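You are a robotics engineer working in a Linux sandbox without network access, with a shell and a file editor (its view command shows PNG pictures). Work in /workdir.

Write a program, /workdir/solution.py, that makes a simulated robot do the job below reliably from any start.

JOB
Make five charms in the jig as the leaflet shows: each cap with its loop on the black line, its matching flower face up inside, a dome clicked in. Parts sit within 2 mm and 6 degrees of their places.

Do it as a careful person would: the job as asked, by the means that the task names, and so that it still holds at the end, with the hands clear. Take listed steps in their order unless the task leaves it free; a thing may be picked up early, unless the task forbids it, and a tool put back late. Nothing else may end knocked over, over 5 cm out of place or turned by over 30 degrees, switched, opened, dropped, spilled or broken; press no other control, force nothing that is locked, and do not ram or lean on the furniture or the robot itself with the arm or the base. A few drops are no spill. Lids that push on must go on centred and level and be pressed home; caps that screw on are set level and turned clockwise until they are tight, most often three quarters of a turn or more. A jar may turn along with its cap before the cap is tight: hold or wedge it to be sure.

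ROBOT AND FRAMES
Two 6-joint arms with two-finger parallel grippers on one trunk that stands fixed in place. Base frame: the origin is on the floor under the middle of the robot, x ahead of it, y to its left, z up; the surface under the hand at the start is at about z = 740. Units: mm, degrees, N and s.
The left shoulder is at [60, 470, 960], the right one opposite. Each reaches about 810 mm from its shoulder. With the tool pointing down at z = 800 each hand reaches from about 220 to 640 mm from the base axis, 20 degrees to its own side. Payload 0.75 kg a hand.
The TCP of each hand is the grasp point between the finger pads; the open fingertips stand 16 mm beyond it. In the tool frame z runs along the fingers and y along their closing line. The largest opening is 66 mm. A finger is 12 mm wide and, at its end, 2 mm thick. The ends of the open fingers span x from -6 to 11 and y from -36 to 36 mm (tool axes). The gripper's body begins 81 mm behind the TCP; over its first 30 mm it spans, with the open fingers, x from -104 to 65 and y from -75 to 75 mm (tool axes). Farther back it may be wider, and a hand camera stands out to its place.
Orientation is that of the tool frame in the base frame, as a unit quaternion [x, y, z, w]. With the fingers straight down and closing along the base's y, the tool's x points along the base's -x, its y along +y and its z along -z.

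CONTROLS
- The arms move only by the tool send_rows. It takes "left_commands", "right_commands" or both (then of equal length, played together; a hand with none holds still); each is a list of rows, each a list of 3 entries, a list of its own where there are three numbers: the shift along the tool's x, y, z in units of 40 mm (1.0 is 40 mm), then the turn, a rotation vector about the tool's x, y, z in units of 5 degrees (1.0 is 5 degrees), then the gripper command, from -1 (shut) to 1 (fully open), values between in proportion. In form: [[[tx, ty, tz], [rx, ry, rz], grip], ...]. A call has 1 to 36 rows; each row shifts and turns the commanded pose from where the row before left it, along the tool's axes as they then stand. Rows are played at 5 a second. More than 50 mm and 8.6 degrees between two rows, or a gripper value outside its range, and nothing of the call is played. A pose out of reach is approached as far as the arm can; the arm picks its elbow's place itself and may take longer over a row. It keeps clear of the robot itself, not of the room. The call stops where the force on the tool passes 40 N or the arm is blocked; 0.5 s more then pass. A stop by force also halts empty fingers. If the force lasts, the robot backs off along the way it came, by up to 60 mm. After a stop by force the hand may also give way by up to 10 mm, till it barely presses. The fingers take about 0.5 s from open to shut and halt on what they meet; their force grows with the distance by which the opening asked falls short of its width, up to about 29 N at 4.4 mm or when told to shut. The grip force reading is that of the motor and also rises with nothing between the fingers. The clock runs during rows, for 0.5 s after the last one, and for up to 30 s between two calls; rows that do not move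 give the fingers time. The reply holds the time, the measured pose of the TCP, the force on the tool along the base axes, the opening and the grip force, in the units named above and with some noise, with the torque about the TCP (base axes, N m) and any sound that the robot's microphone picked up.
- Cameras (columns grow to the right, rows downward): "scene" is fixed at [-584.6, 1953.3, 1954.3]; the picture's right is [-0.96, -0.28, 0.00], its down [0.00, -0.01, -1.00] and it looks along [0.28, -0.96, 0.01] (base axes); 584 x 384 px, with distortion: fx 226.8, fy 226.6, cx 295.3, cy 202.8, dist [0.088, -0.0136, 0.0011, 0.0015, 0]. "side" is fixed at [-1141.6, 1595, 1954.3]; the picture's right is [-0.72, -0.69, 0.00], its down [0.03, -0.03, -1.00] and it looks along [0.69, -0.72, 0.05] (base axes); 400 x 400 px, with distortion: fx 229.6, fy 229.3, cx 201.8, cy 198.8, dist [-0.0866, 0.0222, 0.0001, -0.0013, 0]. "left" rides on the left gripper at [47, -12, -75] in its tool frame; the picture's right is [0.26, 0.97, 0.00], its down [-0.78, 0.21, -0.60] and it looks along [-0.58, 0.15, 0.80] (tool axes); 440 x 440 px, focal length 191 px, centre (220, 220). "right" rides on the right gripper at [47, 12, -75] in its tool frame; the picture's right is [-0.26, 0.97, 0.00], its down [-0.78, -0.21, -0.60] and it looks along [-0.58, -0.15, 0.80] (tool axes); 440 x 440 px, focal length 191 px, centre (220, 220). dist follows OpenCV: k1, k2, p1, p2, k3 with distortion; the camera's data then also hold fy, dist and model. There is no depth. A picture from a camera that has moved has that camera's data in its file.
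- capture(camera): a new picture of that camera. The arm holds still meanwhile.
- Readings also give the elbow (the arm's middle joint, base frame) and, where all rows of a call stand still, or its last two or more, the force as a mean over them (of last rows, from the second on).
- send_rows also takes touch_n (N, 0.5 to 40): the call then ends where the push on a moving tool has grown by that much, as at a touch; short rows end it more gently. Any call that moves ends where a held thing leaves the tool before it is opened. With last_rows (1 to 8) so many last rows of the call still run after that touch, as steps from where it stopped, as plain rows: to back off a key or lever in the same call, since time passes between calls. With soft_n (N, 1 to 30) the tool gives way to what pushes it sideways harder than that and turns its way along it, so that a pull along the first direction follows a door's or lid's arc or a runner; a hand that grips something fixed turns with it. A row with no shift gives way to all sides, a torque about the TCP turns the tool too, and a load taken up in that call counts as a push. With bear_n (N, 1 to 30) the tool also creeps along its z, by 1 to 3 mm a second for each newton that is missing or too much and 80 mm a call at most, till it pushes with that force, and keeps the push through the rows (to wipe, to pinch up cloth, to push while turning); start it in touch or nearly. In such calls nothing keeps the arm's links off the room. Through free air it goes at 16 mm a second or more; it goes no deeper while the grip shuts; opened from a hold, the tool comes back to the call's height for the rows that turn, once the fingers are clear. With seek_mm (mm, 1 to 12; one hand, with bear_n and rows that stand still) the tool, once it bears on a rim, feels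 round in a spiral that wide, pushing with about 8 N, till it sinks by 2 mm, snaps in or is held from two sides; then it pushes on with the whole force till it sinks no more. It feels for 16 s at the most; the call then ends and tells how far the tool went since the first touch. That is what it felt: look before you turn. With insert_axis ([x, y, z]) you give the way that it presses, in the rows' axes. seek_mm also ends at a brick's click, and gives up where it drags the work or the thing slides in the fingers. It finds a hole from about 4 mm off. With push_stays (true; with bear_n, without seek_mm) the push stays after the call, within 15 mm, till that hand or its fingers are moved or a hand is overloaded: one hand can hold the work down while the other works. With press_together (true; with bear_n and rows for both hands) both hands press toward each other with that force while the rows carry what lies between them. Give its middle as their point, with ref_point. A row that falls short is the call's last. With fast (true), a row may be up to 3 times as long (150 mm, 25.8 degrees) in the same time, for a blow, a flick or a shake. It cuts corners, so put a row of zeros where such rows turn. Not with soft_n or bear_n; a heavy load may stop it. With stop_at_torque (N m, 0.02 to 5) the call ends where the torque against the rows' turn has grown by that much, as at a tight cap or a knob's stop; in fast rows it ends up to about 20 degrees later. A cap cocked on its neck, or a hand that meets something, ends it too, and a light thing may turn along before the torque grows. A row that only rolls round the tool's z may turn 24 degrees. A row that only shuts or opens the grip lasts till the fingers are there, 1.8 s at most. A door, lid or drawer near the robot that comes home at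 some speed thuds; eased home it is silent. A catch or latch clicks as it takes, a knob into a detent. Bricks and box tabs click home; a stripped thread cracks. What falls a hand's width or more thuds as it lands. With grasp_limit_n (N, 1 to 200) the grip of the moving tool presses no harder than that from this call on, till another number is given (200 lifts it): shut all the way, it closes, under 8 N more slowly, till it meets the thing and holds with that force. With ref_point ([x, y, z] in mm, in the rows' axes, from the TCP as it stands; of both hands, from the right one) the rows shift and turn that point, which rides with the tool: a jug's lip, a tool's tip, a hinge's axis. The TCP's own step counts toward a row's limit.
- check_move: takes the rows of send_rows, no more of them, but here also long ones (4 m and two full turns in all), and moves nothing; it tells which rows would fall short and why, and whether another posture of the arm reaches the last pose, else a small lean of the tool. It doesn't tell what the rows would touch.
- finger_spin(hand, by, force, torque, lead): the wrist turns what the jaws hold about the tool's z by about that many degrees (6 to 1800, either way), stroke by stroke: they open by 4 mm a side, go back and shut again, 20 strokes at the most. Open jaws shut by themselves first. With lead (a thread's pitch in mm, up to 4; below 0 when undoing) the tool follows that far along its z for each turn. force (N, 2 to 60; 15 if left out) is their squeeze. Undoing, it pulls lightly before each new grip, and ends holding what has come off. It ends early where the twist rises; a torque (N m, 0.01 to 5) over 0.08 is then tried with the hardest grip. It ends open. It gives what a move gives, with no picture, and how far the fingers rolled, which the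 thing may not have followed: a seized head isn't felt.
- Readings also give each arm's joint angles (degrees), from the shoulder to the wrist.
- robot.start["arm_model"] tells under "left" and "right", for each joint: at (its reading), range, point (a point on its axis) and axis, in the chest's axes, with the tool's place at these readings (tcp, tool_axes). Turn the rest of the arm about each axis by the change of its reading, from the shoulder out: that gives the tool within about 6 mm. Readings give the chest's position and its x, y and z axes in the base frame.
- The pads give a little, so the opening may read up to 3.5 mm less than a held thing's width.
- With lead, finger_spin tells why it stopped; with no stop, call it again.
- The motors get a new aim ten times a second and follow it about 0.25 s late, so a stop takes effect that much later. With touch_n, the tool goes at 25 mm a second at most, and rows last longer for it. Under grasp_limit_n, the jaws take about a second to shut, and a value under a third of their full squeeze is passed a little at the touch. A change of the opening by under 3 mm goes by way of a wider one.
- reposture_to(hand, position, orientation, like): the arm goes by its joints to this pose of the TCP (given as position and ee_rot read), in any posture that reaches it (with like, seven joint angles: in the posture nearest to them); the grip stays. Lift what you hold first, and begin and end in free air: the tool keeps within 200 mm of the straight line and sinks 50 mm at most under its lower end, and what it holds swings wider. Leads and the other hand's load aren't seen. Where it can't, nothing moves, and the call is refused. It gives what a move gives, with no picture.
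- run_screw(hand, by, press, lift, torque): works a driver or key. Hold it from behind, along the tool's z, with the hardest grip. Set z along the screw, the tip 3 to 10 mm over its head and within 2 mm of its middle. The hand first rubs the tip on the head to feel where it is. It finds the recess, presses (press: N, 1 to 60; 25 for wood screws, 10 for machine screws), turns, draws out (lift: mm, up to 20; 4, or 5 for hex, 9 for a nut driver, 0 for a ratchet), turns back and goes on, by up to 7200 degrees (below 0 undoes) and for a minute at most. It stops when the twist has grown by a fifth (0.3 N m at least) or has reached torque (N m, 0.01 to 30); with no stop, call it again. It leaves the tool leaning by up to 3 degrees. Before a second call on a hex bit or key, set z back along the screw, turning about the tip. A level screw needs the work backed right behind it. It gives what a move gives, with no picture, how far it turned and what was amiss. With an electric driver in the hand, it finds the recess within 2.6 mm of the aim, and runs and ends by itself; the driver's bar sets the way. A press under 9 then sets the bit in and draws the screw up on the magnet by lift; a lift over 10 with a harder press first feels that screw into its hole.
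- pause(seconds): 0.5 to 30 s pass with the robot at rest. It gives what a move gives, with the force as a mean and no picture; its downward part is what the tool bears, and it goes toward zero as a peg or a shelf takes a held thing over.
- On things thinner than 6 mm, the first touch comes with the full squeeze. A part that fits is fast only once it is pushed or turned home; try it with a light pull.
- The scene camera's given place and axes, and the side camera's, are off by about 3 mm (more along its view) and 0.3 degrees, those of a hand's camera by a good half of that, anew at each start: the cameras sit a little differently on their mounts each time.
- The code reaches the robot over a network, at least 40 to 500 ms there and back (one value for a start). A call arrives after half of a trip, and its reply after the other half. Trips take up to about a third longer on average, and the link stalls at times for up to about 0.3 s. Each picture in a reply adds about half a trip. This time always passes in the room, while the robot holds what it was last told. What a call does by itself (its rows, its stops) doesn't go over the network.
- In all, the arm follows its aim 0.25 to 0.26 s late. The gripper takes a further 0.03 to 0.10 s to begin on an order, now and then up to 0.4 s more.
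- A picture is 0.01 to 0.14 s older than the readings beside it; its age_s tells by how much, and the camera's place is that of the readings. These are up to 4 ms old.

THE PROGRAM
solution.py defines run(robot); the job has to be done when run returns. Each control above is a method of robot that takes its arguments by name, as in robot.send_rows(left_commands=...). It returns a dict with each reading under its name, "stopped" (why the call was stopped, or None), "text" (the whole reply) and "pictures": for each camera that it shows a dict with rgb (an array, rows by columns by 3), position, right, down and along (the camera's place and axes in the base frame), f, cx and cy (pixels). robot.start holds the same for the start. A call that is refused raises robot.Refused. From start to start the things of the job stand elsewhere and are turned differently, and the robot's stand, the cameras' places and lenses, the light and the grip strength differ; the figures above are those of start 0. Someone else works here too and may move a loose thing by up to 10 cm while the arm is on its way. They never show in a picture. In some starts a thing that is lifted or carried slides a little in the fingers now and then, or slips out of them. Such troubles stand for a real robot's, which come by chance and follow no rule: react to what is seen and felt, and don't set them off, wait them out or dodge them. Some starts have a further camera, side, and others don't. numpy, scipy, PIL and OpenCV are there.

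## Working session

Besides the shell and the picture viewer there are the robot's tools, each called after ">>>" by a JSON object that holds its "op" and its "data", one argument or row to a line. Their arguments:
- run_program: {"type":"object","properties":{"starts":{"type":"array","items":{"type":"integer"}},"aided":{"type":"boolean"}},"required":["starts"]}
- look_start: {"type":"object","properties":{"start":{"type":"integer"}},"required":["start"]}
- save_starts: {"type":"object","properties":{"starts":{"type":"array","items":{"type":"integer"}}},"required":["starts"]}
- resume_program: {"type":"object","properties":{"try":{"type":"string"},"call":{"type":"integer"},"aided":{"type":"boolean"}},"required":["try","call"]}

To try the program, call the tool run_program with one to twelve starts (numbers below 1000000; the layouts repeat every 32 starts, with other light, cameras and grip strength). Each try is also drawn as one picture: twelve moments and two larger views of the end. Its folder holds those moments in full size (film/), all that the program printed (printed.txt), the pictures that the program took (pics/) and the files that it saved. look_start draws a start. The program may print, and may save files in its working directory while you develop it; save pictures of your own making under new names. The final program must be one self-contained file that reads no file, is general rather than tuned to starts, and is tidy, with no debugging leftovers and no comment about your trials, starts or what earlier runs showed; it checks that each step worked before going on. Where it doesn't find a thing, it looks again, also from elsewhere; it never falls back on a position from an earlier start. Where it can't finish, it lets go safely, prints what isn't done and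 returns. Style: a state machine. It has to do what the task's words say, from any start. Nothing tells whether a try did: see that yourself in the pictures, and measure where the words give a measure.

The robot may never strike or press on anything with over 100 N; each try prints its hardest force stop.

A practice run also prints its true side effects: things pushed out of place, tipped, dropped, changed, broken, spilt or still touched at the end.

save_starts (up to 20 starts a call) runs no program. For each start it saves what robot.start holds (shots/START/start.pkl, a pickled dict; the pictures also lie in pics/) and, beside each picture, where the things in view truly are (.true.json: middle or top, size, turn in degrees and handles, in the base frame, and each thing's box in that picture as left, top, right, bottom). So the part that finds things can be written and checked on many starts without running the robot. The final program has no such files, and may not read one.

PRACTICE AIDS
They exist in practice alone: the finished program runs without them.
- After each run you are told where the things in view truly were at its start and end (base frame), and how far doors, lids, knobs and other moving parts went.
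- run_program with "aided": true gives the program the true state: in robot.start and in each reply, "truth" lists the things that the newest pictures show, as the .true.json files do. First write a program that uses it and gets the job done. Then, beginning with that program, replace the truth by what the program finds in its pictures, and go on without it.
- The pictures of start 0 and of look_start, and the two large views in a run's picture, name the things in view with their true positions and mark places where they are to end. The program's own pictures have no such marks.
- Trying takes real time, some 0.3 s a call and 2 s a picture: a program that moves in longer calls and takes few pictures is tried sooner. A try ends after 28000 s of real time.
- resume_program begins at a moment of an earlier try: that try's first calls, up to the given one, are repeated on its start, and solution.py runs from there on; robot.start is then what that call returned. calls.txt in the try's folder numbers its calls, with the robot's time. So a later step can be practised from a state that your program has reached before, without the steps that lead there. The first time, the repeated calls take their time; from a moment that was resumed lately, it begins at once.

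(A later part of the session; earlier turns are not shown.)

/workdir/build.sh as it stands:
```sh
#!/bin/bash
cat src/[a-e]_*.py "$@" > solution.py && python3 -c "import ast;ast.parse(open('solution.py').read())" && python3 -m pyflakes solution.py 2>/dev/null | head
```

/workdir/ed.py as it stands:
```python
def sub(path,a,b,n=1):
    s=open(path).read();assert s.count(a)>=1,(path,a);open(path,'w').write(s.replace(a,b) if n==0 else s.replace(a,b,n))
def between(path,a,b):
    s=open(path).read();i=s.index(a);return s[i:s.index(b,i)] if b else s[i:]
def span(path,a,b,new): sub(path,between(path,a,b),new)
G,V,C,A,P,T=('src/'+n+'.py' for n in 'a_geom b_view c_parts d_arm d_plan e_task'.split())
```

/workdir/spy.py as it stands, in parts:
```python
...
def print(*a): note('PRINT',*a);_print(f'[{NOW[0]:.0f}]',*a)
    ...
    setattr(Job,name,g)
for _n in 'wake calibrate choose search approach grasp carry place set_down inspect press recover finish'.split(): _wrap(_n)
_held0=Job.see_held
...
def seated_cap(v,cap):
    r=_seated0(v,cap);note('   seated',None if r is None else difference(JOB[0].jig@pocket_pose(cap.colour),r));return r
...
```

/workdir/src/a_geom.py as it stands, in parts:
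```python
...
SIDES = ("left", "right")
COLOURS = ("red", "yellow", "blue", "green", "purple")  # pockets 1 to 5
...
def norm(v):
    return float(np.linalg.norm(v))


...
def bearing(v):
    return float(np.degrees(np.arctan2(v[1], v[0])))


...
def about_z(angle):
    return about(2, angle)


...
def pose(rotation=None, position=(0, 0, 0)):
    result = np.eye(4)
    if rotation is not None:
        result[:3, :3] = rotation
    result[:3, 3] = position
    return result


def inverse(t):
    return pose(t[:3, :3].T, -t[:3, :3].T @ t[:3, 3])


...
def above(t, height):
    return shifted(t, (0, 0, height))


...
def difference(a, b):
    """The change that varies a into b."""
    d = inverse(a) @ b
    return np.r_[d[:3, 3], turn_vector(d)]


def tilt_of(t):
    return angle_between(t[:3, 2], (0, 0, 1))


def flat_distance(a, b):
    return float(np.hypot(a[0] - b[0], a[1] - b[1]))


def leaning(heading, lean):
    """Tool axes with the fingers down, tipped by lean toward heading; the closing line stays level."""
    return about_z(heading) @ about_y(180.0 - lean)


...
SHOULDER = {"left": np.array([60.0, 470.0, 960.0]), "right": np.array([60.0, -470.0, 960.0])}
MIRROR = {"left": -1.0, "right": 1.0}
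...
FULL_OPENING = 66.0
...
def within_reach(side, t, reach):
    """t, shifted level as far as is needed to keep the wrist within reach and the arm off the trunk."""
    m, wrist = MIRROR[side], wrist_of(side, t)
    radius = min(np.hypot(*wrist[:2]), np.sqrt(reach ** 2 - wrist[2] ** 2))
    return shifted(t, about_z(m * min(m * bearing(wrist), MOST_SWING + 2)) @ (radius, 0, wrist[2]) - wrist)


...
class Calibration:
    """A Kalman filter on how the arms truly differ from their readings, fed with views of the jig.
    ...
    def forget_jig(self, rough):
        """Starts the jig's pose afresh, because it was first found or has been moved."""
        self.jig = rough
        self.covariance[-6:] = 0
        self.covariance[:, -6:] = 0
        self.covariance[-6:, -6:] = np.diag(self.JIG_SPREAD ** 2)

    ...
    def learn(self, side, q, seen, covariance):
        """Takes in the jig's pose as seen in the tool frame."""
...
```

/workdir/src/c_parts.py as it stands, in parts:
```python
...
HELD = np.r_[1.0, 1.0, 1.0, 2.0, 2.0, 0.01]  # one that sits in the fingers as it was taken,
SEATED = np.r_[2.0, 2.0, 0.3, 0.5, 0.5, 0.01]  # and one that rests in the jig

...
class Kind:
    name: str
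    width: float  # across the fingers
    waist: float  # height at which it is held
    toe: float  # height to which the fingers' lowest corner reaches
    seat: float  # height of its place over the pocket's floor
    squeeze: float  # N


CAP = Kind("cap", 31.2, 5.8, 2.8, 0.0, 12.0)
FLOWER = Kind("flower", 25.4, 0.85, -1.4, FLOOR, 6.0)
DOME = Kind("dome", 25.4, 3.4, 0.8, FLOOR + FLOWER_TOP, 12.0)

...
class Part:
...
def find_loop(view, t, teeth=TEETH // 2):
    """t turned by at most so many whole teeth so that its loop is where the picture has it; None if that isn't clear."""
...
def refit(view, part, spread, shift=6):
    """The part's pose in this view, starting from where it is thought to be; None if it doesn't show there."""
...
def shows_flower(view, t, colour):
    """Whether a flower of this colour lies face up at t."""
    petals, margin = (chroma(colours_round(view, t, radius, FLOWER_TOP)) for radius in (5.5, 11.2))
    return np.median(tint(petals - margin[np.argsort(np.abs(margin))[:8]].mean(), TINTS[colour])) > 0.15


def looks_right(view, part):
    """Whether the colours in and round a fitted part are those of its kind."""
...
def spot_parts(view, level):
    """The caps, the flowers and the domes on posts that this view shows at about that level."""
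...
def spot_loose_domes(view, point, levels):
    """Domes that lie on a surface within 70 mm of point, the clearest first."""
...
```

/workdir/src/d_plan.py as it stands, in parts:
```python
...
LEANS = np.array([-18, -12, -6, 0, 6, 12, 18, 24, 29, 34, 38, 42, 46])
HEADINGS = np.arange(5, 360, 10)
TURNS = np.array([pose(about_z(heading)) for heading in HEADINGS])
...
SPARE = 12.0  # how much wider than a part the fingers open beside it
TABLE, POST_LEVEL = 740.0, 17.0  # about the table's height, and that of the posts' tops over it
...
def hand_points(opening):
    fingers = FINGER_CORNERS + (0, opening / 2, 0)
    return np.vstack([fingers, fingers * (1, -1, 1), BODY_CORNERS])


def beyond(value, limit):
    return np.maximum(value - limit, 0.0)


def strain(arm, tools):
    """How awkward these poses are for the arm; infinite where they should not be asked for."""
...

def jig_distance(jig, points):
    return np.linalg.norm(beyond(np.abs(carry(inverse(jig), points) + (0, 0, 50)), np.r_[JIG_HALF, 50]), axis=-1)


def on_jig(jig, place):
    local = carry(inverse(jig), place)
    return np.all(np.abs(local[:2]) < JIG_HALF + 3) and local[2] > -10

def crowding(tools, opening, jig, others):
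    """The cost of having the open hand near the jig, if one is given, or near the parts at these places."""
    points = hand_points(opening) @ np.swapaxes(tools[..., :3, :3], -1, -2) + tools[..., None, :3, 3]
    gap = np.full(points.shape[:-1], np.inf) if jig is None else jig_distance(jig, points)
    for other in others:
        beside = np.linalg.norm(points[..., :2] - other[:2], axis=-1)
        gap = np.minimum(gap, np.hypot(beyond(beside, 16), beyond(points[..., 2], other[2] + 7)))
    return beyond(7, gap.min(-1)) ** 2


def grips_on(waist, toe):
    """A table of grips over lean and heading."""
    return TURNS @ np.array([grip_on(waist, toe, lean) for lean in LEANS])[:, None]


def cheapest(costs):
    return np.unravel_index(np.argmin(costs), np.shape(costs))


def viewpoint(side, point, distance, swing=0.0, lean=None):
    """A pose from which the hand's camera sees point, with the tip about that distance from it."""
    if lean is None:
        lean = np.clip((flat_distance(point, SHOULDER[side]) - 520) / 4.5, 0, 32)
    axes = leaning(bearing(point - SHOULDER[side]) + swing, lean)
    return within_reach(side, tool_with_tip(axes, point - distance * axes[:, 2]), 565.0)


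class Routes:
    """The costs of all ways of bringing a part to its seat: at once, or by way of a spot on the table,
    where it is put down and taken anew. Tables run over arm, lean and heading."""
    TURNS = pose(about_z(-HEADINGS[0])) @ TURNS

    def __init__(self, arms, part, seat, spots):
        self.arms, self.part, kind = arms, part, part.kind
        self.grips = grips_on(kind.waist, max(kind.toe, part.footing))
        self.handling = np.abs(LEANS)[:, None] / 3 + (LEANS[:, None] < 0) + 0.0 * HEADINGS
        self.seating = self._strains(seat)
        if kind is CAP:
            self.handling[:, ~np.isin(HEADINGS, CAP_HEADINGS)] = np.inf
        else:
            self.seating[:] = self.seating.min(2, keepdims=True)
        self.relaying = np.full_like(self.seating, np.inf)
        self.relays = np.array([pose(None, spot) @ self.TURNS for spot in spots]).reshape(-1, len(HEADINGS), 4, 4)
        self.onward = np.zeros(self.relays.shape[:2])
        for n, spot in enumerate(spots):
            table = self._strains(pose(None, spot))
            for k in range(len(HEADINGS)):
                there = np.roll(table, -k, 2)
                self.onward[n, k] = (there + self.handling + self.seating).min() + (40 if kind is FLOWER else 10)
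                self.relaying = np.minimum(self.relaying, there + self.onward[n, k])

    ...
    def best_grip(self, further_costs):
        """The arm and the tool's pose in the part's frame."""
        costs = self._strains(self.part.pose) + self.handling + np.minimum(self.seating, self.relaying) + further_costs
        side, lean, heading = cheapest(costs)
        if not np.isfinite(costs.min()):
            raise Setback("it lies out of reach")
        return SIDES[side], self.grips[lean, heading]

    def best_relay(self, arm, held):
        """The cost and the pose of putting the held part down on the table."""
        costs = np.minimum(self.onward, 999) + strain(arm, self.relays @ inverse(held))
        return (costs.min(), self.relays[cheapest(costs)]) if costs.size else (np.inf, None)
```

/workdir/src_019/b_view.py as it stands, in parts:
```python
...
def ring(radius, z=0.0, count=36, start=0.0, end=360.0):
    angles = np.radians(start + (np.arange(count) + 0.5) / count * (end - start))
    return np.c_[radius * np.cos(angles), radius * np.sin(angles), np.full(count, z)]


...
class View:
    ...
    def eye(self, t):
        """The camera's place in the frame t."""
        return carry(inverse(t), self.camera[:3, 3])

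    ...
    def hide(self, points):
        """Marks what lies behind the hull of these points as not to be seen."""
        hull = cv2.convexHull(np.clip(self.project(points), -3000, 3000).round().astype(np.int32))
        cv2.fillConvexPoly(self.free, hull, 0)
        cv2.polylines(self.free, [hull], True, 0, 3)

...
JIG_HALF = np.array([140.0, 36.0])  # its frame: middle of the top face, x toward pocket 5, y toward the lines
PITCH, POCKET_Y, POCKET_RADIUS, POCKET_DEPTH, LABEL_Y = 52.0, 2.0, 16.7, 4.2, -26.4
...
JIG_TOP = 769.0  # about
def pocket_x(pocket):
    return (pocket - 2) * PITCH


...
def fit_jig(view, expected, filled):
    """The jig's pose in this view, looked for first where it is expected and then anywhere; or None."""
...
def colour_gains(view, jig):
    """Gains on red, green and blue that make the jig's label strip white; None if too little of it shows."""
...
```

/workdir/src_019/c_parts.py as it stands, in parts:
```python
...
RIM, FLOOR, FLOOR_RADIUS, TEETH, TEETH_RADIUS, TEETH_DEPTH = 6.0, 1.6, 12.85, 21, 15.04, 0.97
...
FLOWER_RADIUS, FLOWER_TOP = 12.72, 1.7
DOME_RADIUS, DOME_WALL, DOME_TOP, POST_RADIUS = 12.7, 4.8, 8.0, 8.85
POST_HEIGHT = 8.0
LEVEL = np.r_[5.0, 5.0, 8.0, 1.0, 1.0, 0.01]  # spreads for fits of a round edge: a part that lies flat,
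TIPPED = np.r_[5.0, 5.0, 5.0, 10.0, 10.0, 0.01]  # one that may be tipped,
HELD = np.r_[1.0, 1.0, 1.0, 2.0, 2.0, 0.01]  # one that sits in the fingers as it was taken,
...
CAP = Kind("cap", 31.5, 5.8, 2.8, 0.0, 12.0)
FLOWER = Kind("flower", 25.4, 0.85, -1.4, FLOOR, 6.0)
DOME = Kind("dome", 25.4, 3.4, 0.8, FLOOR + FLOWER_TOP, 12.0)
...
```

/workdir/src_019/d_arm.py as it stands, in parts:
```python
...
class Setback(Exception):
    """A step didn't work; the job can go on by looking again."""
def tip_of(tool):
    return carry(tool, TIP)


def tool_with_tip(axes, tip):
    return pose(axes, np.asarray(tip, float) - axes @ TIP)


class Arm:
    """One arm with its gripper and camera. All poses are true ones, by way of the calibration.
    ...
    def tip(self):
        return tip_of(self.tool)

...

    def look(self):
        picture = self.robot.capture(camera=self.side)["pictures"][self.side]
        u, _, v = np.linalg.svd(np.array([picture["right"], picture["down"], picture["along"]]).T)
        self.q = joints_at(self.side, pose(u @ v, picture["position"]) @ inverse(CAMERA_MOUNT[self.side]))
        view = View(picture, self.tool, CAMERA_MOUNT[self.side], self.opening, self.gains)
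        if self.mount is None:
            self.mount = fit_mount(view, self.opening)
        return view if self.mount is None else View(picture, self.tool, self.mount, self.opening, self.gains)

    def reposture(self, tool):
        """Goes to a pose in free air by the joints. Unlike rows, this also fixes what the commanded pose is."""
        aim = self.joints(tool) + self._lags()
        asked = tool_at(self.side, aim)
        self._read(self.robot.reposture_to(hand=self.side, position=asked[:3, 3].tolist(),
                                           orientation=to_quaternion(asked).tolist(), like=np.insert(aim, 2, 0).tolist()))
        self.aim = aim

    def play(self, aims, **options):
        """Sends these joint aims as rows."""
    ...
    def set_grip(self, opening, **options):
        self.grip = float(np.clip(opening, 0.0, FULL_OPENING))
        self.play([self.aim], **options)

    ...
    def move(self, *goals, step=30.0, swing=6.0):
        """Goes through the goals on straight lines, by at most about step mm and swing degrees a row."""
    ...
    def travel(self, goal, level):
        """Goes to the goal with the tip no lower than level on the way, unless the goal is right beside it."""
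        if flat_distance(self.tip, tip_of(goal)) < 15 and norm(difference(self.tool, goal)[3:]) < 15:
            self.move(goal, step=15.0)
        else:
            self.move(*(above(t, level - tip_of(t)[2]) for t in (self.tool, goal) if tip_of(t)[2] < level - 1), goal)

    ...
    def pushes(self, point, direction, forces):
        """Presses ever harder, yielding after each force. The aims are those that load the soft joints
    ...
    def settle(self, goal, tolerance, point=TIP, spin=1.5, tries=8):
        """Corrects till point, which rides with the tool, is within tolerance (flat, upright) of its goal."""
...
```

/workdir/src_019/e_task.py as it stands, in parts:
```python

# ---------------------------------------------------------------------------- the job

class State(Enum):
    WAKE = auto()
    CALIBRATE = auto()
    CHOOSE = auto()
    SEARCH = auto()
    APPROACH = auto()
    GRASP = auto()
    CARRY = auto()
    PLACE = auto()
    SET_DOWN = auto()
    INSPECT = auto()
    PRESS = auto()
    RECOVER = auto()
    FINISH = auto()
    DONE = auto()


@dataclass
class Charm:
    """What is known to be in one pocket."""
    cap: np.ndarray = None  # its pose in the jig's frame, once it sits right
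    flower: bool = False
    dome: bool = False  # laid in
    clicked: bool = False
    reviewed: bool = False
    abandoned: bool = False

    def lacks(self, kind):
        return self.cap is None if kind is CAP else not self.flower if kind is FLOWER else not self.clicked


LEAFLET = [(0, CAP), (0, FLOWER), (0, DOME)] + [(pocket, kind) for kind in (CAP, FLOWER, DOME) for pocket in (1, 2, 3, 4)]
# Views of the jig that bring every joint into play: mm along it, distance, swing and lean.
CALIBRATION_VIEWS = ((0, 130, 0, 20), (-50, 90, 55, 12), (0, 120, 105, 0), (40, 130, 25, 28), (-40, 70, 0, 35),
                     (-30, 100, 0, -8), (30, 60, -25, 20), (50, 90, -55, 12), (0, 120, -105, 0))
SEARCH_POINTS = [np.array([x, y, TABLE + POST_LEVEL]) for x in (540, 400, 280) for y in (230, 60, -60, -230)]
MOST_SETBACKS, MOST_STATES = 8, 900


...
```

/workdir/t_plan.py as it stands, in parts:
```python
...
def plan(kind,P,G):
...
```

```bash
cd /workdir && cat > e3.py <<'EOF'
from ed import *
sub(P,"HEADINGS = np.arange(5, 360, 10)","HEADINGS = np.arange(0, 360, 15)")
sub(P,'    TURNS = pose(about_z(-HEADINGS[0])) @ TURNS\n','')
sub(P,"@ self.TURNS for","@ TURNS for")
span(P,"def jig_distance","def crowding",'''def jig_distance(jig, points):
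    local = carry(inverse(jig), points)
    return np.hypot(np.linalg.norm(beyond(np.abs(local[..., :2]), JIG_HALF), axis=-1), beyond(local[..., 2], 0))


''')
open(T,'w').write('''

# ---------------------------------------------------------------------------- the job

class State(Enum):
    """Each state has a method of Job by the same name, which returns the next state."""
    WAKE = auto()
    CALIBRATE = auto()
    CHOOSE = auto()
    SEARCH = auto()
    APPROACH = auto()
    GRASP = auto()
    CARRY = auto()
    PLACE = auto()
    SET_DOWN = auto()
    CHECK_CAP = auto()
    CHECK_FLOWER = auto()
    CENTRE = auto()
    PRESS = auto()
    RECOVER = auto()
    FINISH = auto()
    DONE = auto()


@dataclass
class Charm:
    """What is known to be in one pocket."""
    cap: np.ndarray = None  # its pose in the jig's frame, once it sits there
    skew: float = 0.0  # how far its loop is off the line
    flower: bool = False
    dome: bool = False  # laid in
    clicked: bool = False
    reviewed: bool = False
    abandoned: bool = False

    def lacks(self, kind):
        return self.cap is None if kind is CAP else not self.flower if kind is FLOWER else not self.clicked


LEAFLET = [(0, CAP), (0, FLOWER), (0, DOME)] + [(pocket, kind) for kind in (CAP, FLOWER, DOME) for pocket in (1, 2, 3, 4)]
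# Views of the jig that bring every joint into play: mm along it, distance, swing and lean.
CALIBRATION_VIEWS = ((0, 130, 0, 20), (-50, 90, 55, 12), (0, 120, 105, 0), (40, 130, 25, 28), (-40, 70, 0, 35),
                     (-30, 100, 0, -8), (30, 60, -25, 20), (50, 90, -55, 12), (0, 120, -105, 0))
SEARCH_POINTS = [np.array([x, y, TABLE + POST_LEVEL]) for x in (580, 450, 320) for y in range(-350, 351, 140)]
RELAY_SPOTS = sorted(itertools.product((290, 325, 360), range(-240, 241, 40)), key=lambda spot: abs(spot[1]) - spot[0] / 2)
MOST_SETBACKS, MOST_STATES = 8, 900
MOST_SKEW = 3.8


def pocket_pose(pocket):
    return pose(None, (pocket_x(pocket), POCKET_Y, -POCKET_DEPTH))


class Job:
    def __init__(self, robot):
        self.robot, self.calibration = robot, Calibration()
        self.arms = {side: Arm(robot, side, self.calibration) for side in SIDES}
        self.arm = None  # the one in use; the other is parked
        self.calibrated = set()
        self.charms = [Charm() for _ in COLOURS]
        self.pocket, self.kind = LEAFLET[0]  # the step at hand
        self.setbacks = Counter()
        self.sightings, self.posts = [], []  # loose parts, and the places of emptied posts
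        self.blanks = []  # places where a dome seemed to lie, but the fingers found none
        self.lost_at = None  # where the part of this step was last had
        self.part, self.grip = None, None  # the part at hand, and the tool's pose in its frame
        self.held = None  # its pose in the tool frame
        self.turn = TURNS[0]  # how a round part is to be turned in its seat
        self.failed_grips = []
        self.jig = None  # as last seen by the arm in use

    def run(self):
        state, count = State.WAKE, 0
        while state is not State.DONE:
            count += 1
            try:
                state = getattr(self, state.name.lower())()
            except (Setback, self.robot.Refused, np.linalg.LinAlgError) as setback:
                self.complain(setback)
                state = State.DONE if state is State.FINISH else State.RECOVER
            if count > MOST_STATES and state is not State.DONE:
                state = State.FINISH
        self.report()

    def complain(self, trouble):
        print(f"{COLOURS[self.pocket].capitalize()} {self.kind.name}: {trouble}.")
        self.setbacks[self.pocket, self.kind] += 1

    def report(self):
        faults = [f"the {kind.name} of the {COLOURS[pocket]} charm" for pocket, kind in LEAFLET if self.charms[pocket].lacks(kind)]
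        faults += [f"the {colour} cap's loop is off its line" for colour, charm in zip(COLOURS, self.charms) if abs(charm.skew) > 6]
        print("Not done: " + "; ".join(faults) + "." if faults else "All five charms are made.")

    # ------------------------------------------------------------------ moving and looking

    @property
    def charm(self):
        return self.charms[self.pocket]

    @property
    def tries(self):
        """How often the step at hand has gone wrong."""
        return self.setbacks[self.pocket, self.kind]

    @property
    def filled(self):
        return [pocket for pocket, charm in enumerate(self.charms) if charm.cap is not None]

    @property
    def safe_level(self):
        """A height at which the fingertips and what they hold pass over everything."""
        if self.jig is None:
            return JIG_TOP + 50
        return max(carry(self.jig, (x, y, 0))[2] for x in (-140, 140) for y in (-36, 36)) + (24 if self.held is not None else 32)

    @staticmethod
    def parking(side):
        return tool_with_tip(leaning(30 * MIRROR[side], 0), (300, -330 * MIRROR[side], 900))

    def use(self, side):
        if self.arm is not None and self.arm.side != side:
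            self.arm.travel(self.parking(self.arm.side), self.safe_level)
            self.jig = self.calibration.jig
        self.arm = self.arms[side]

    def go(self, goal):
        self.arm.travel(goal, self.safe_level)

    def look_at(self, point, distance, swing=0.0):
        """A view of point from the nearer arm, or from the one that holds a part."""
        if self.held is None:
            self.use(min(SIDES, key=lambda side: flat_distance(point, SHOULDER[side]) - 40 * (self.arms[side] is self.arm)))
            self.arm.grip = FULL_OPENING
        goal = viewpoint(self.arm.side, point, distance, swing)
        self.go(goal if self.jig is None else above(goal, beyond(self.safe_level - 10, tip_of(goal)[2])))
        return self.arm.look()

    def see_jig(self, view):
        """Takes the jig's pose from this view if it shows there."""
        if self.held is not None:
            view.hide(carry(view.tool @ self.held, np.vstack([ring(17, 0, 12), ring(17, DOME_TOP, 12)])))
        fit = fit_jig(view, self.calibration.jig, self.filled)
        if fit is None or tilt_of(fit.pose) > 20 or abs(fit.pose[2, 3] - JIG_TOP) > 40:
            return False
        if self.calibration.jig is None:
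            self.calibration.forget_jig(fit.pose)
        seen = inverse(view.tool) @ fit.pose
        self.calibration.learn(self.arm.side, self.arm.q, seen, fit.covariance)
        view.tool = self.arm.tool
        self.jig = view.tool @ seen
        return True

    def find_jig(self):
        last = np.array([420.0, 0.0, JIG_TOP]) if self.jig is None else self.jig[:3, 3]
        for point in [last] + sorted(SEARCH_POINTS, key=lambda point: flat_distance(point, last)):
            if self.see_jig(self.look_at(point, 150)):
                return
        raise Setback("the jig isn't to be seen")

    def look_into_pocket(self, swing=0.0):
        """A close view of this step's pocket; with no swing, from where the hand is if that will do."""
        for _ in range(3):
            place = self.seat()[:3, 3]
            there = not swing and norm(self.arm.tip - place) < 45 and self.arm.opening > FULL_OPENING - 3
            view = self.arm.look() if there and flat_distance(self.arm.tip, place) < 12 else self.look_at(place, 35, swing)
            if not self.see_jig(view):
                self.find_jig()
            elif norm(self.seat()[:3, 3] - place) < 20:
                return view
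        raise Setback("its pocket isn't to be seen")

    def pocket_at(self, place, within=7.0):
        """The pocket in or over which this place lies, if any."""
        return next((k for k in range(5) if flat_distance(place, (self.jig @ pocket_pose(k))[:3, 3]) < within), None)

    def footing_of(self, part):
        """The height of the surface round a part: it sits on a post, in a pocket or flat on something."""
        if jig_distance(self.jig, part.place) < 5:
            return POCKET_DEPTH if part.kind is CAP and self.pocket_at(part.place) is not None else 0.0
        return 0.0 if part.place[2] < self.post_level(part.place) - 5.5 else -POST_HEIGHT

    def post_level(self, near):
        """The height of the posts' tops, on which nearly all parts begin."""
        places = sorted(self.posts + [part.place for part in self.sightings], key=lambda place: flat_distance(place, near))
        return np.median([place[2] for place in places[:9]]) if places else TABLE + POST_LEVEL

    def levels_at(self, point):
        """The heights at which a dropped part may lie there: the table's, the board's and the jig's."""
        posts = self.post_level(point)
        return [posts - POST_LEVEL, posts - POST_HEIGHT] + [self.jig[2, 3]] * int(jig_distance(self.jig, point) < 80)

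    def is_loose(self, part):
        pocket = self.pocket_at(part.place)
        if pocket is not None and (pocket in self.filled or part.merit < 0.22):
            return False
        if part.kind is DOME and any(flat_distance(part.place, post) < 20 for post in self.posts):
            return False
        return -15 < part.place[2] - TABLE < 60

    def note_parts(self, view, level=TABLE + POST_LEVEL):
        """Remembers the loose parts that this view shows, and returns them."""
        parts = list(filter(self.is_loose, spot_parts(view, level)))
        for part in parts:
            self.forget(part.place)
            self.sightings.append(part)
        for part in parts:
            part.footing = -POST_HEIGHT if part.kind is DOME else self.footing_of(part)
        return parts

    def forget(self, place):
        self.sightings = [other for other in self.sightings if flat_distance(other.place, place) > 22]

    def wanted(self, part):
        """Whether this is a part for the step at hand. A cap that holds its flower is spotted as a flower."""
        kind = FLOWER if self.kind is CAP and self.charm.flower else self.kind
        return part.kind is kind and (kind is DOME or part.colour == self.pocket)

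    def strays(self, view, point):
        """The parts for this step that the view shows round point, at whatever height they lie."""
        if self.kind is not DOME:
            return [part for level in self.levels_at(point) for part in self.note_parts(view, level) if self.wanted(part)]
        taken = self.posts + [part.place for part in self.sightings]
        return [dome for dome in spot_loose_domes(view, point, self.levels_at(point))
                if self.pocket_at(dome.place) is None and all(flat_distance(dome.place, place) > 10 for place in taken)
                and all(flat_distance(dome.place, place) > 4 for place in self.blanks)]

    def take_up(self, part):
        """Makes a sighting the part at hand."""
        if part.kind is not self.kind:
            part = Part(CAP, part.colour, above(part.pose, -FLOOR), part.merit, part.footing, FLOOR + FLOWER_TOP)
            part.footing = self.footing_of(part)
        self.part = part
        return State.APPROACH

    def see_seated(self, view, cap):
        """The cap as this view shows it, if it sits in the pocket that it was thought to be in."""
        pocket = self.pocket_at(cap.place, 20.0)
        if pocket is None:
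            return None
        place = self.jig @ pocket_pose(pocket)
        seen = seated_cap(view, replace(cap, pose=place @ pose(about_z(difference(place, cap.pose)[5]))))
        if seen is None or norm(difference(place, seen)[:2]) > 2.2:
            return None
        return replace(cap, pose=seen, footing=POCKET_DEPTH, turn_known=True)

    def see_part(self, view):
        """Takes the pose of the part at hand from this view; the part may have been moved meanwhile."""
        part = self.part
        if jig_distance(self.jig, part.place) < 5:
            in_jig = inverse(self.jig) @ part.pose
            self.see_jig(view)
            part.pose = self.jig @ in_jig
            if norm(view.eye(part.pose)) > 170:
                return
            if part.footing > 0 and (seated := self.see_seated(view, part)) is not None:
                self.part = seated
                return
        seen = refit(view, part, LEVEL, 10)
        on_sight = part.kind is DOME and part.footing >= 0
        if seen is None or not on_sight and not looks_right(view, replace(part, pose=seen)):
            self.forget(part.place)
            parts = list(filter(self.wanted, self.note_parts(view)))
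            if not parts:
                self.lost_at = part.place
                raise Setback("it isn't where it was seen")
            self.take_up(min(parts, key=lambda other: flat_distance(other.place, part.place)))
            part, seen = self.part, self.part.pose
        part.pose = seen
        if part.kind is not DOME and part.footing <= 0:
            part.footing = self.footing_of(part)
        if part.footing < 0:
            part.pose = pose(about_z(bearing(seen[:3, 0])), part.place)
        elif part.kind is not DOME and (tipped := refit(view, part, TIPPED, 0)) is not None and tilt_of(tipped) > 4:
            part.pose = tipped
        if part.kind is CAP and (turned := find_loop(view, part.pose)) is not None:
            part.pose, part.turn_known = turned, True

    def holding(self):
        return self.held is not None and self.arm.opening > self.kind.width - 5

    def see_held(self, view):
        """Takes the part's pose in the fingers from this view, as it may have slid there."""
        if not self.holding():
            raise Setback("it has slipped from the fingers")
        part = replace(self.part, pose=view.tool @ self.held, footing=0.0)
        firm, slid = refit(view, part, HELD, 3), None
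        if self.kind is not DOME:
            slid = refit(view, part, TIPPED, 8)
        if slid is not None and (firm is None or norm(difference(firm, slid)[:3]) > 2 or norm(difference(firm, slid)[3:5]) > 6):
            firm = slid
        if firm is None:
            return
        if self.kind is CAP and (turned := find_loop(view, firm, 2)) is not None:
            firm = turned
        self.held = inverse(view.tool) @ firm

    # ------------------------------------------------------------------ planning

    def seat(self):
        """Where the part of this step belongs, as the pose of the cap's underside."""
        cap = self.charm.cap
        return self.jig @ (pocket_pose(self.pocket) if cap is None else cap)

    def routes(self):
        spots = [np.r_[spot, self.post_level(spot) - POST_LEVEL] for spot in RELAY_SPOTS]
        spots = [spot for spot in spots if jig_distance(self.jig, spot) > 65
                 and all(flat_distance(spot, other.place) > 60 for other in self.sightings if other is not self.part)]
        return Routes(self.arms, self.part, self.seat(), spots[:8])

    def plan_grip(self):
        part, routes = self.part, self.routes()
        others = [other.place for other in self.sightings if flat_distance(other.place, part.place) > 22]
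        others += [post - (0, 0, 7) for post in self.posts if flat_distance(post, part.place) > 12]
        others = [place for place in others if flat_distance(place, part.place) < 70]
        tools, off_jig = part.pose @ routes.grips, jig_distance(self.jig, part.place) > 5
        below_jig = off_jig and carry(inverse(self.jig), part.place)[2] < -6
        costs = crowding(tools, part.kind.width + SPARE, self.jig if below_jig else None, others)
        costs = np.array([costs + off_jig * np.degrees(np.abs(tools[..., 2, 1])) + 1.5 * (side != self.arm.side) for side in SIDES])
        for side, failed in self.failed_grips:
            costs[SIDES.index(side)] += 4 * (np.linalg.norm(tools[..., :3, :3] - failed[:3, :3], axis=(-1, -2)) < 0.4)
        side, self.grip = routes.best_grip(costs)
        self.use(side)

    def release_pose(self, turn):
        """The tool's pose that holds the part over its seat, with the fingers just clear of the jig or the cap's rim."""
        tool = inverse(self.held)
        lift = self.kind.clearance - carry(tool, hand_points(self.kind.width + 4))[:, 2].min()
        return self.seat() @ turn @ above(tool, max(lift, 1.0))

    def reach_seat(self, grips, further_costs=0.0):
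        """Hovers over the seat by the easiest of these grips and returns it, once a picture shows the seat there."""
        for _ in range(3):
            seat = self.seat()
            costs = [strain(arm, seat @ grips) + np.abs(LEANS)[:, None] / 2 + 4 * (arm is not self.arm) + further_costs
                     + np.linalg.norm((seat @ grips - self.arm.tool)[..., :3, :3], axis=(-1, -2)) for arm in self.arms.values()]
            if not np.isfinite(np.min(costs)):
                break
            side, lean, heading = cheapest(costs)
            self.use(SIDES[side])
            self.arm.grip = FULL_OPENING
            self.go(above(seat @ grips[lean, heading], 18))
            if not self.see_jig(self.arm.look()):
                self.find_jig()
            elif norm(self.seat()[:3, 3] - seat[:3, 3]) < 10:
                return grips[lean, heading]
        raise Setback("the hand doesn't get to its pocket")

    # ------------------------------------------------------------------ states

    def wake(self):
        for side, arm in self.arms.items():
            arm.reposture(self.parking(side))
            arm.set_grip(FULL_OPENING)
            arm.look()
        return State.CALIBRATE

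    def calibrate(self):
        """Each arm looks at the jig from many poses, which shows how it differs from its readings."""
        if self.jig is None:
            self.find_jig()
        side = self.arm.side if self.arm.side not in self.calibrated else next(s for s in SIDES if s not in self.calibrated)
        self.use(side)
        gains, misses = [], 0
        for along, distance, swing, lean in CALIBRATION_VIEWS:
            goal = viewpoint(side, carry(self.jig, (along, 0, 0)), distance, swing, lean)
            if not np.isfinite(strain(self.arm, goal)):
                continue
            self.go(goal)
            view = self.arm.look()
            if self.see_jig(view):
                gains.append(colour_gains(view, self.jig))
                if len(gains) > 3:
                    self.note_parts(view)
            elif (misses := misses + 1) == 2:
                self.find_jig()
                self.use(side)
        if len(gains) < 4 or self.arm.mount is None:
            raise Setback(f"the {side} camera shows too little of the jig or of its own fingers")
        gains = [gain for gain in gains if gain is not None]
        self.arm.gains = self.arm.gains * (np.median(gains, 0) if gains else 1)
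        self.calibrated.add(side)
        return State.CHOOSE if len(self.calibrated) == 2 else State.CALIBRATE

    def choose(self):
        """Goes on with the leaflet's first open step; when none is left, each charm gets a last look."""
        self.part, self.lost_at, self.failed_grips = None, None, []
        for self.pocket, self.kind in LEAFLET:
            if self.charm.lacks(self.kind) and not self.charm.abandoned:
                return State.PRESS if self.kind is DOME and self.charm.dome else State.SEARCH
        for self.pocket, charm in enumerate(self.charms):
            if not charm.reviewed and not charm.abandoned:
                charm.reviewed = True
                return State.CHECK_CAP
        return State.FINISH

    def search(self):
        """Finds the part for this step: round where it was lost, if it was; else among those seen so far; else anywhere."""
        if self.lost_at is not None:
            centre, self.lost_at = np.r_[self.lost_at[:2], TABLE + POST_LEVEL], None
            for point in centre + np.vstack([np.zeros(3), ring(65, 0, 4)]):
                view = self.look_at(point, 70)
                self.see_jig(view)
                if parts := self.strays(view, point):
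                    return self.take_up(parts[0])
        start = self.arm.tip[1]
        for point in [None] + sorted(SEARCH_POINTS, key=lambda point: abs(point[1] - start) - 6 * point[0]):
            parts = []
            if point is not None:
                point = point + about_z(100 * self.tries) @ (45 * bool(self.tries), 0, 0)
                view = self.look_at(point, (100, 70, 130)[self.tries % 3], (0, 30, -30)[self.tries % 3])
                self.see_jig(view)
                self.note_parts(view)
                parts = self.strays(view, point) if self.tries else []
            known = sorted(filter(self.wanted, self.sightings),
                           key=lambda part: flat_distance(part.place, self.seat()[:3, 3]) if part.kind is DOME else -part.merit)
            if known + parts:
                return self.take_up((known + parts)[0])
        raise Setback("it isn't to be seen")

    def approach(self):
        """Hovers over the part, looking and planning anew till the picture agrees with the plan."""
        planned, height = None, 40.0
        for _ in range(7):
            before = self.part.pose
            if planned is None:
                self.plan_grip()
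                planned = before
            self.arm.grip = FULL_OPENING
            self.go(above(before @ self.grip, height))
            view = self.arm.look()
            self.note_parts(view)
            self.see_part(view)
            change = difference(planned, self.part.pose)
            if self.kind is CAP and not self.part.turn_known:
                self.failed_grips.append((self.arm.side, before @ self.grip))
                planned = None
            elif norm(change[:3]) > 12 or norm(change[3:]) > 8:
                planned = None
            elif height < 25 and norm(difference(before, self.part.pose)[:3]) < 4:
                return State.GRASP
            height = 18.0 if norm(self.part.place - before[:3, 3]) < 30 else 40.0
        raise Setback("the pictures of it don't agree")

    def grasp(self):
        arm, part = self.arm, self.part
        goal, flat = part.pose @ self.grip, part.footing >= part.kind.toe - 0.5
        self.failed_grips.append((arm.side, goal))
        arm.grip, self.lost_at = part.kind.width + SPARE, part.place
        if flat:  # the fingertips come to rest on the surface, where friction would keep them from shifting
            arm.move(above(goal, 4), step=8.0)
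            arm.settle(above(goal, 4), (1.0, 1.5), tries=4)
            goal = above(goal, -0.5 * min(len(self.failed_grips), 4))
            arm.move(goal, step=3.0)
            arm.settle(goal, (2.0, 0.7), tries=2)
        else:
            arm.move(above(goal, 6), goal, step=8.0)
            arm.settle(goal, (0.9, 0.7))
        if flat_distance(arm.tip, tip_of(goal)) > 3.5 or arm.tip[2] - tip_of(goal)[2] > 3.5 + 2 * flat:
            raise Setback("the fingers don't get round it")
        arm.set_grip(0, grasp_limit_n=part.kind.squeeze)
        self.forget(part.place)
        if part.footing < 0 or part.place[2] > self.post_level(part.place) - 7 and jig_distance(self.jig, part.place) > 5:
            self.posts.append(part.place)
        if abs(arm.opening - part.kind.width + 0.5) > 2.5:
            self.blanks += [part.place] * (part.kind is DOME and len(self.failed_grips) > 1)
            arm.set_grip(part.kind.width + SPARE)
            raise Setback("the fingers missed it")
        self.held = inverse(arm.tool) @ part.pose
        self.held[1, 3] = 0.0
        self.failed_grips = []
        arm.move(above(arm.tool, 25), step=10.0)
        self.see_held(arm.look())
        return State.CARRY

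    def carry(self):
        """Brings the part over its seat, till the picture shows both where they are expected."""
        for _ in range(4):
            turns = TURNS[:1] if self.kind is CAP else TURNS
            tools = self.release_pose(turns)
            costs = strain(self.arm, tools) + np.linalg.norm((tools - self.arm.tool)[:, :3, :3], axis=(1, 2))
            if costs.min() > 14 and self.routes().best_relay(self.arm, self.held)[0] + 8 < costs.min():
                return State.SET_DOWN
            if not np.isfinite(costs.min()):
                raise Setback("there is no way to its place")
            self.turn, goal = turns[np.argmin(costs)], tools[np.argmin(costs)]
            self.go(above(goal, 16))
            view = self.arm.look()
            self.see_held(view)
            if not self.see_jig(view):
                self.find_jig()
                continue
            change = difference(goal, self.release_pose(self.turn))
            if norm(change[:3]) < 7 and norm(change[3:]) < 6:
                return State.PLACE
        raise Setback("the pictures of its place don't agree")

    def place(self):
        arm, goal, middle = self.arm, self.release_pose(self.turn), self.held[:3, 3]
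        arm.move(above(goal, 4), step=8.0)
        arm.settle(above(goal, 4), (1.5, 1.8), middle, tries=3)
        arm.move(goal, step=3.0)
        arm.settle(goal, (0.8 if self.kind is CAP else 0.6, 1.2), middle, 1.5 if self.kind is CAP else 5.0, tries=12)
        if not self.holding():
            raise Setback("it has slipped from the fingers")
        if flat_distance(carry(arm.tool, middle), carry(goal, middle)) > 1.3:
            raise Setback("the hand doesn't come to rest over its place")
        arm.sounds.clear()
        self.let_go()
        if self.kind is not DOME:
            return State.CHECK_CAP if self.kind is CAP else State.CHECK_FLOWER
        self.charm.dome, self.charm.clicked = True, arm.heard_click()
        return State.CHECK_CAP if self.charm.clicked else State.PRESS

    def let_go(self):
        arm = self.arm
        self.lost_at, self.held = arm.tip, None
        arm.set_grip(self.kind.width + 8)
        arm.move(above(arm.tool, 22), step=10.0)
        arm.set_grip(FULL_OPENING)

    def set_down(self):
        """Puts the part on the table, turned so that a new grip can bring it to its seat."""
        arm, (cost, spot) = self.arm, self.routes().best_relay(self.arm, self.held)
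        if not np.isfinite(cost):
            raise Setback("there is no free spot to put it down")
        goal = spot @ inverse(self.held)
        self.go(above(goal, 12))
        arm.settle(above(goal, 12), (3.0, 2.0), tries=2)
        for height in np.arange(8.0, -18.0, -3.0):
            arm.move(above(goal, height), step=3.0)
            if arm.tip[2] - tip_of(goal)[2] > height + 3.0:
                break
        if not self.holding():
            raise Setback("it has slipped from the fingers")
        self.part = replace(self.part, pose=arm.tool @ self.held, footing=0.0)
        self.let_go()
        return State.CHOOSE if self.charm.abandoned else State.APPROACH

    def check_cap(self):
        """Looks whether the cap sits in its pocket with its loop on the line; in doubt, from more than one side."""
        charm, caps, skews = self.charm, [], []
        for swing in (0.0, 40.0, -40.0):
            view = self.look_into_pocket(swing)
            place = self.jig @ pocket_pose(self.pocket)
            cap = self.see_seated(view, Part(CAP, self.pocket, place, 1.0, lining=FLOOR + FLOWER_TOP * charm.flower))
            if cap is not None:
                caps.append(cap)
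                skews.append(difference(place, cap.pose)[5])
                if abs(np.median(skews)) < MOST_SKEW - 0.8 or len(skews) > 1 and np.abs(skews).min() > MOST_SKEW:
                    break
        self.kind, charm.cap = CAP, None
        if not caps:
            self.lost_at = place[:3, 3]
            self.complain("it isn't in its pocket")
            return State.SEARCH if self.tries <= MOST_SETBACKS else State.RECOVER
        charm.skew = float(np.median(skews))
        if abs(charm.skew) > MOST_SKEW and self.tries < (MOST_SETBACKS - 2 if abs(charm.skew) > 5 else 3):
            self.complain(f"its loop is {abs(charm.skew):.0f} degrees off the line")
            return self.take_up(caps[-1])
        charm.cap = pose(None, np.r_[carry(inverse(self.jig), caps[-1].place)[:2], -POCKET_DEPTH])
        return State.CHOOSE

    def check_flower(self):
        """Looks whether the flower lies face up in its cap. One edge may still be up: the dome will flatten it."""
        view = self.look_into_pocket()
        seat = self.seat() @ pose(None, (0, 0, FLOOR + 1))
        flower = refit(view, Part(FLOWER, self.pocket, seat), ASKEW, 14)
        if flower is not None and shows_flower(view, flower, self.pocket) and flat_distance(flower[:3, 3], seat[:3, 3]) > 3.5:
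            self.complain("it lies on the cap's rim")
            return State.CENTRE if self.tries <= MOST_SETBACKS else State.RECOVER
        self.charm.flower = bool(shows_flower(view, seat, self.pocket))
        self.lost_at = seat[:3, 3]
        return State.CHOOSE if self.charm.flower else State.SEARCH

    def centre(self):
        """Shifts a flower or a dome off the cap's rim by closing the fingers round it, each time from other sides."""
        across = 20 * np.abs(np.sin(np.radians(HEADINGS - 90 * self.tries)))
        grip = self.reach_seat(grips_on(RIM + 1.0, RIM + 0.3), across)
        arm, goal = self.arm, self.seat() @ grip
        arm.grip = 52.0
        arm.move(above(goal, 8), goal, step=8.0)
        arm.settle(goal, (0.8, 0.6), spin=5.0)
        arm.set_grip(self.kind.width + 0.5, grasp_limit_n=5)
        arm.play([arm.aim] * 5)
        self.let_go()
        return State.CHECK_FLOWER if self.kind is FLOWER else State.PRESS

    def press(self):
        """Presses the dome's top with the shut fingertips till it clicks."""
        top = DOME.seat + DOME_TOP
        grip = self.reach_seat(grips_on(top + 0.3, top))
        arm, seat = self.arm, self.seat()
        goal, point = seat @ grip, carry(inverse(grip), (0, 0, top))
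        arm.sounds.clear()
        arm.set_grip(7.0, grasp_limit_n=200)
        arm.move(above(goal, 8), above(goal, 3.5), step=8.0)
        arm.settle(above(goal, 3.5), (1.0, 1.0), point, 5.0)
        for sunk in arm.pushes(point, -seat[:3, 2], (2, 4, 6, 8, 10, 12, 15, 18, 22)):
            self.charm.clicked = arm.heard_click()
            if self.charm.clicked or sunk > 7.5:
                break
        arm.move(above(arm.tool, 22), step=10.0)
        arm.set_grip(FULL_OPENING)
        if self.charm.clicked:
            return State.CHECK_CAP
        if sunk > 7.5:
            self.charm.dome, self.lost_at = False, seat[:3, 3]
            raise Setback("there is none in the cap")
        self.complain("it hasn't clicked")
        return State.CENTRE if self.tries <= MOST_SETBACKS else State.RECOVER

    def recover(self):
        """Gets the hand into free air after a setback, and decides how to go on."""
        given_up = self.tries > MOST_SETBACKS
        if self.tries > MOST_SETBACKS + 3 or given_up and len(self.calibrated) < 2:
            return State.FINISH
        self.charm.abandoned |= given_up
        if self.arm is None:
            return State.WAKE
        arm = self.arm
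        if self.held is not None and not self.holding():
            self.lost_at, self.held = arm.tip, None
            if self.kind is DOME and flat_distance(self.lost_at, self.seat()[:3, 3]) < 8:
                self.charm.dome = True
        elif self.held is None and arm.opening > 10:
            arm.grip = min(arm.opening + 6, FULL_OPENING)
        arm.move(above(arm.tool, max(10.0, self.safe_level + 15 - arm.tip[2])), step=12.0)
        arm.reposture(within_reach(arm.side, above(arm.tool, 15), 570.0))
        if len(self.calibrated) < 2:
            return State.CALIBRATE
        if self.held is not None:
            return State.SET_DOWN if given_up else State.CARRY
        if given_up or not self.charm.lacks(self.kind) or self.kind is DOME and self.charm.dome:
            return State.CHOOSE
        if self.kind is not DOME and self.lost_at is not None and flat_distance(self.lost_at, self.seat()[:3, 3]) < 30:
            return State.CHECK_CAP if self.kind is CAP else State.CHECK_FLOWER
        return State.SEARCH

    def finish(self):
        if self.arm is not None:
            if self.holding():
                self.arm.move(above(self.arm.tool, TABLE + 35 - self.arm.tip[2]), step=8.0)
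                self.let_go()
            self.go(self.parking(self.arm.side))
        return State.DONE


def run(robot):
    Job(robot).run()
''')
sub(C,"    seat: float  # height of its place over the pocket's floor\n","    seat: float  # height of its place over the pocket's floor\n    clearance: float  # height of the fingers over that floor when they let it go\n")
sub(C,'5.8, 2.8, 0.0, 12.0)','5.8, 2.8, 0.0, POCKET_DEPTH + 1.5, 12.0)')
sub(C,'-1.4, FLOOR, 6.0)','-1.4, FLOOR, RIM + 2.0, 6.0)')
sub(C,'FLOOR + FLOWER_TOP, 12.0)','FLOOR + FLOWER_TOP, RIM + 3.2, 12.0)')
sub(C,"SEATED = np.r_","ASKEW = np.r_[5.0, 5.0, 2.0, 8.0, 8.0, 0.01]  # one that lies in or on a cap,\nSEATED = np.r_")
sub(A,"    def look(self):","    def heard_click(self):\n        return any(\"snap\" in sound for sound in self.sounds)\n\n    def look(self):")
sub('spy.py',"'wake calibrate choose search approach grasp carry place set_down inspect press recover finish'","'wake calibrate choose search approach grasp carry place set_down check_cap check_flower centre press recover finish'")
EOF
python3 e3.py && ./build.sh spy.py && grep -n "hover\|\.seat\b" src/*.py | head
```

```text
src/e_task.py:163:            place = self.seat()[:3, 3]
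src/e_task.py:168:            elif norm(self.seat()[:3, 3] - place) < 20:
src/e_task.py:308:        return Routes(self.arms, self.part, self.seat(), spots[:8])
src/e_task.py:328:        return self.seat() @ turn @ above(tool, max(lift, 1.0))
src/e_task.py:333:            seat = self.seat()
src/e_task.py:344:            elif norm(self.seat()[:3, 3] - seat[:3, 3]) < 10:
src/e_task.py:415:                           key=lambda part: flat_distance(part.place, self.seat()[:3, 3]) if part.kind is DOME else -part.merit)
src/e_task.py:566:        seat = self.seat() @ pose(None, (0, 0, FLOOR + 1))
src/e_task.py:579:        arm, goal = self.arm, self.seat() @ grip
src/e_task.py:590:        top = DOME.seat + DOME_TOP
```

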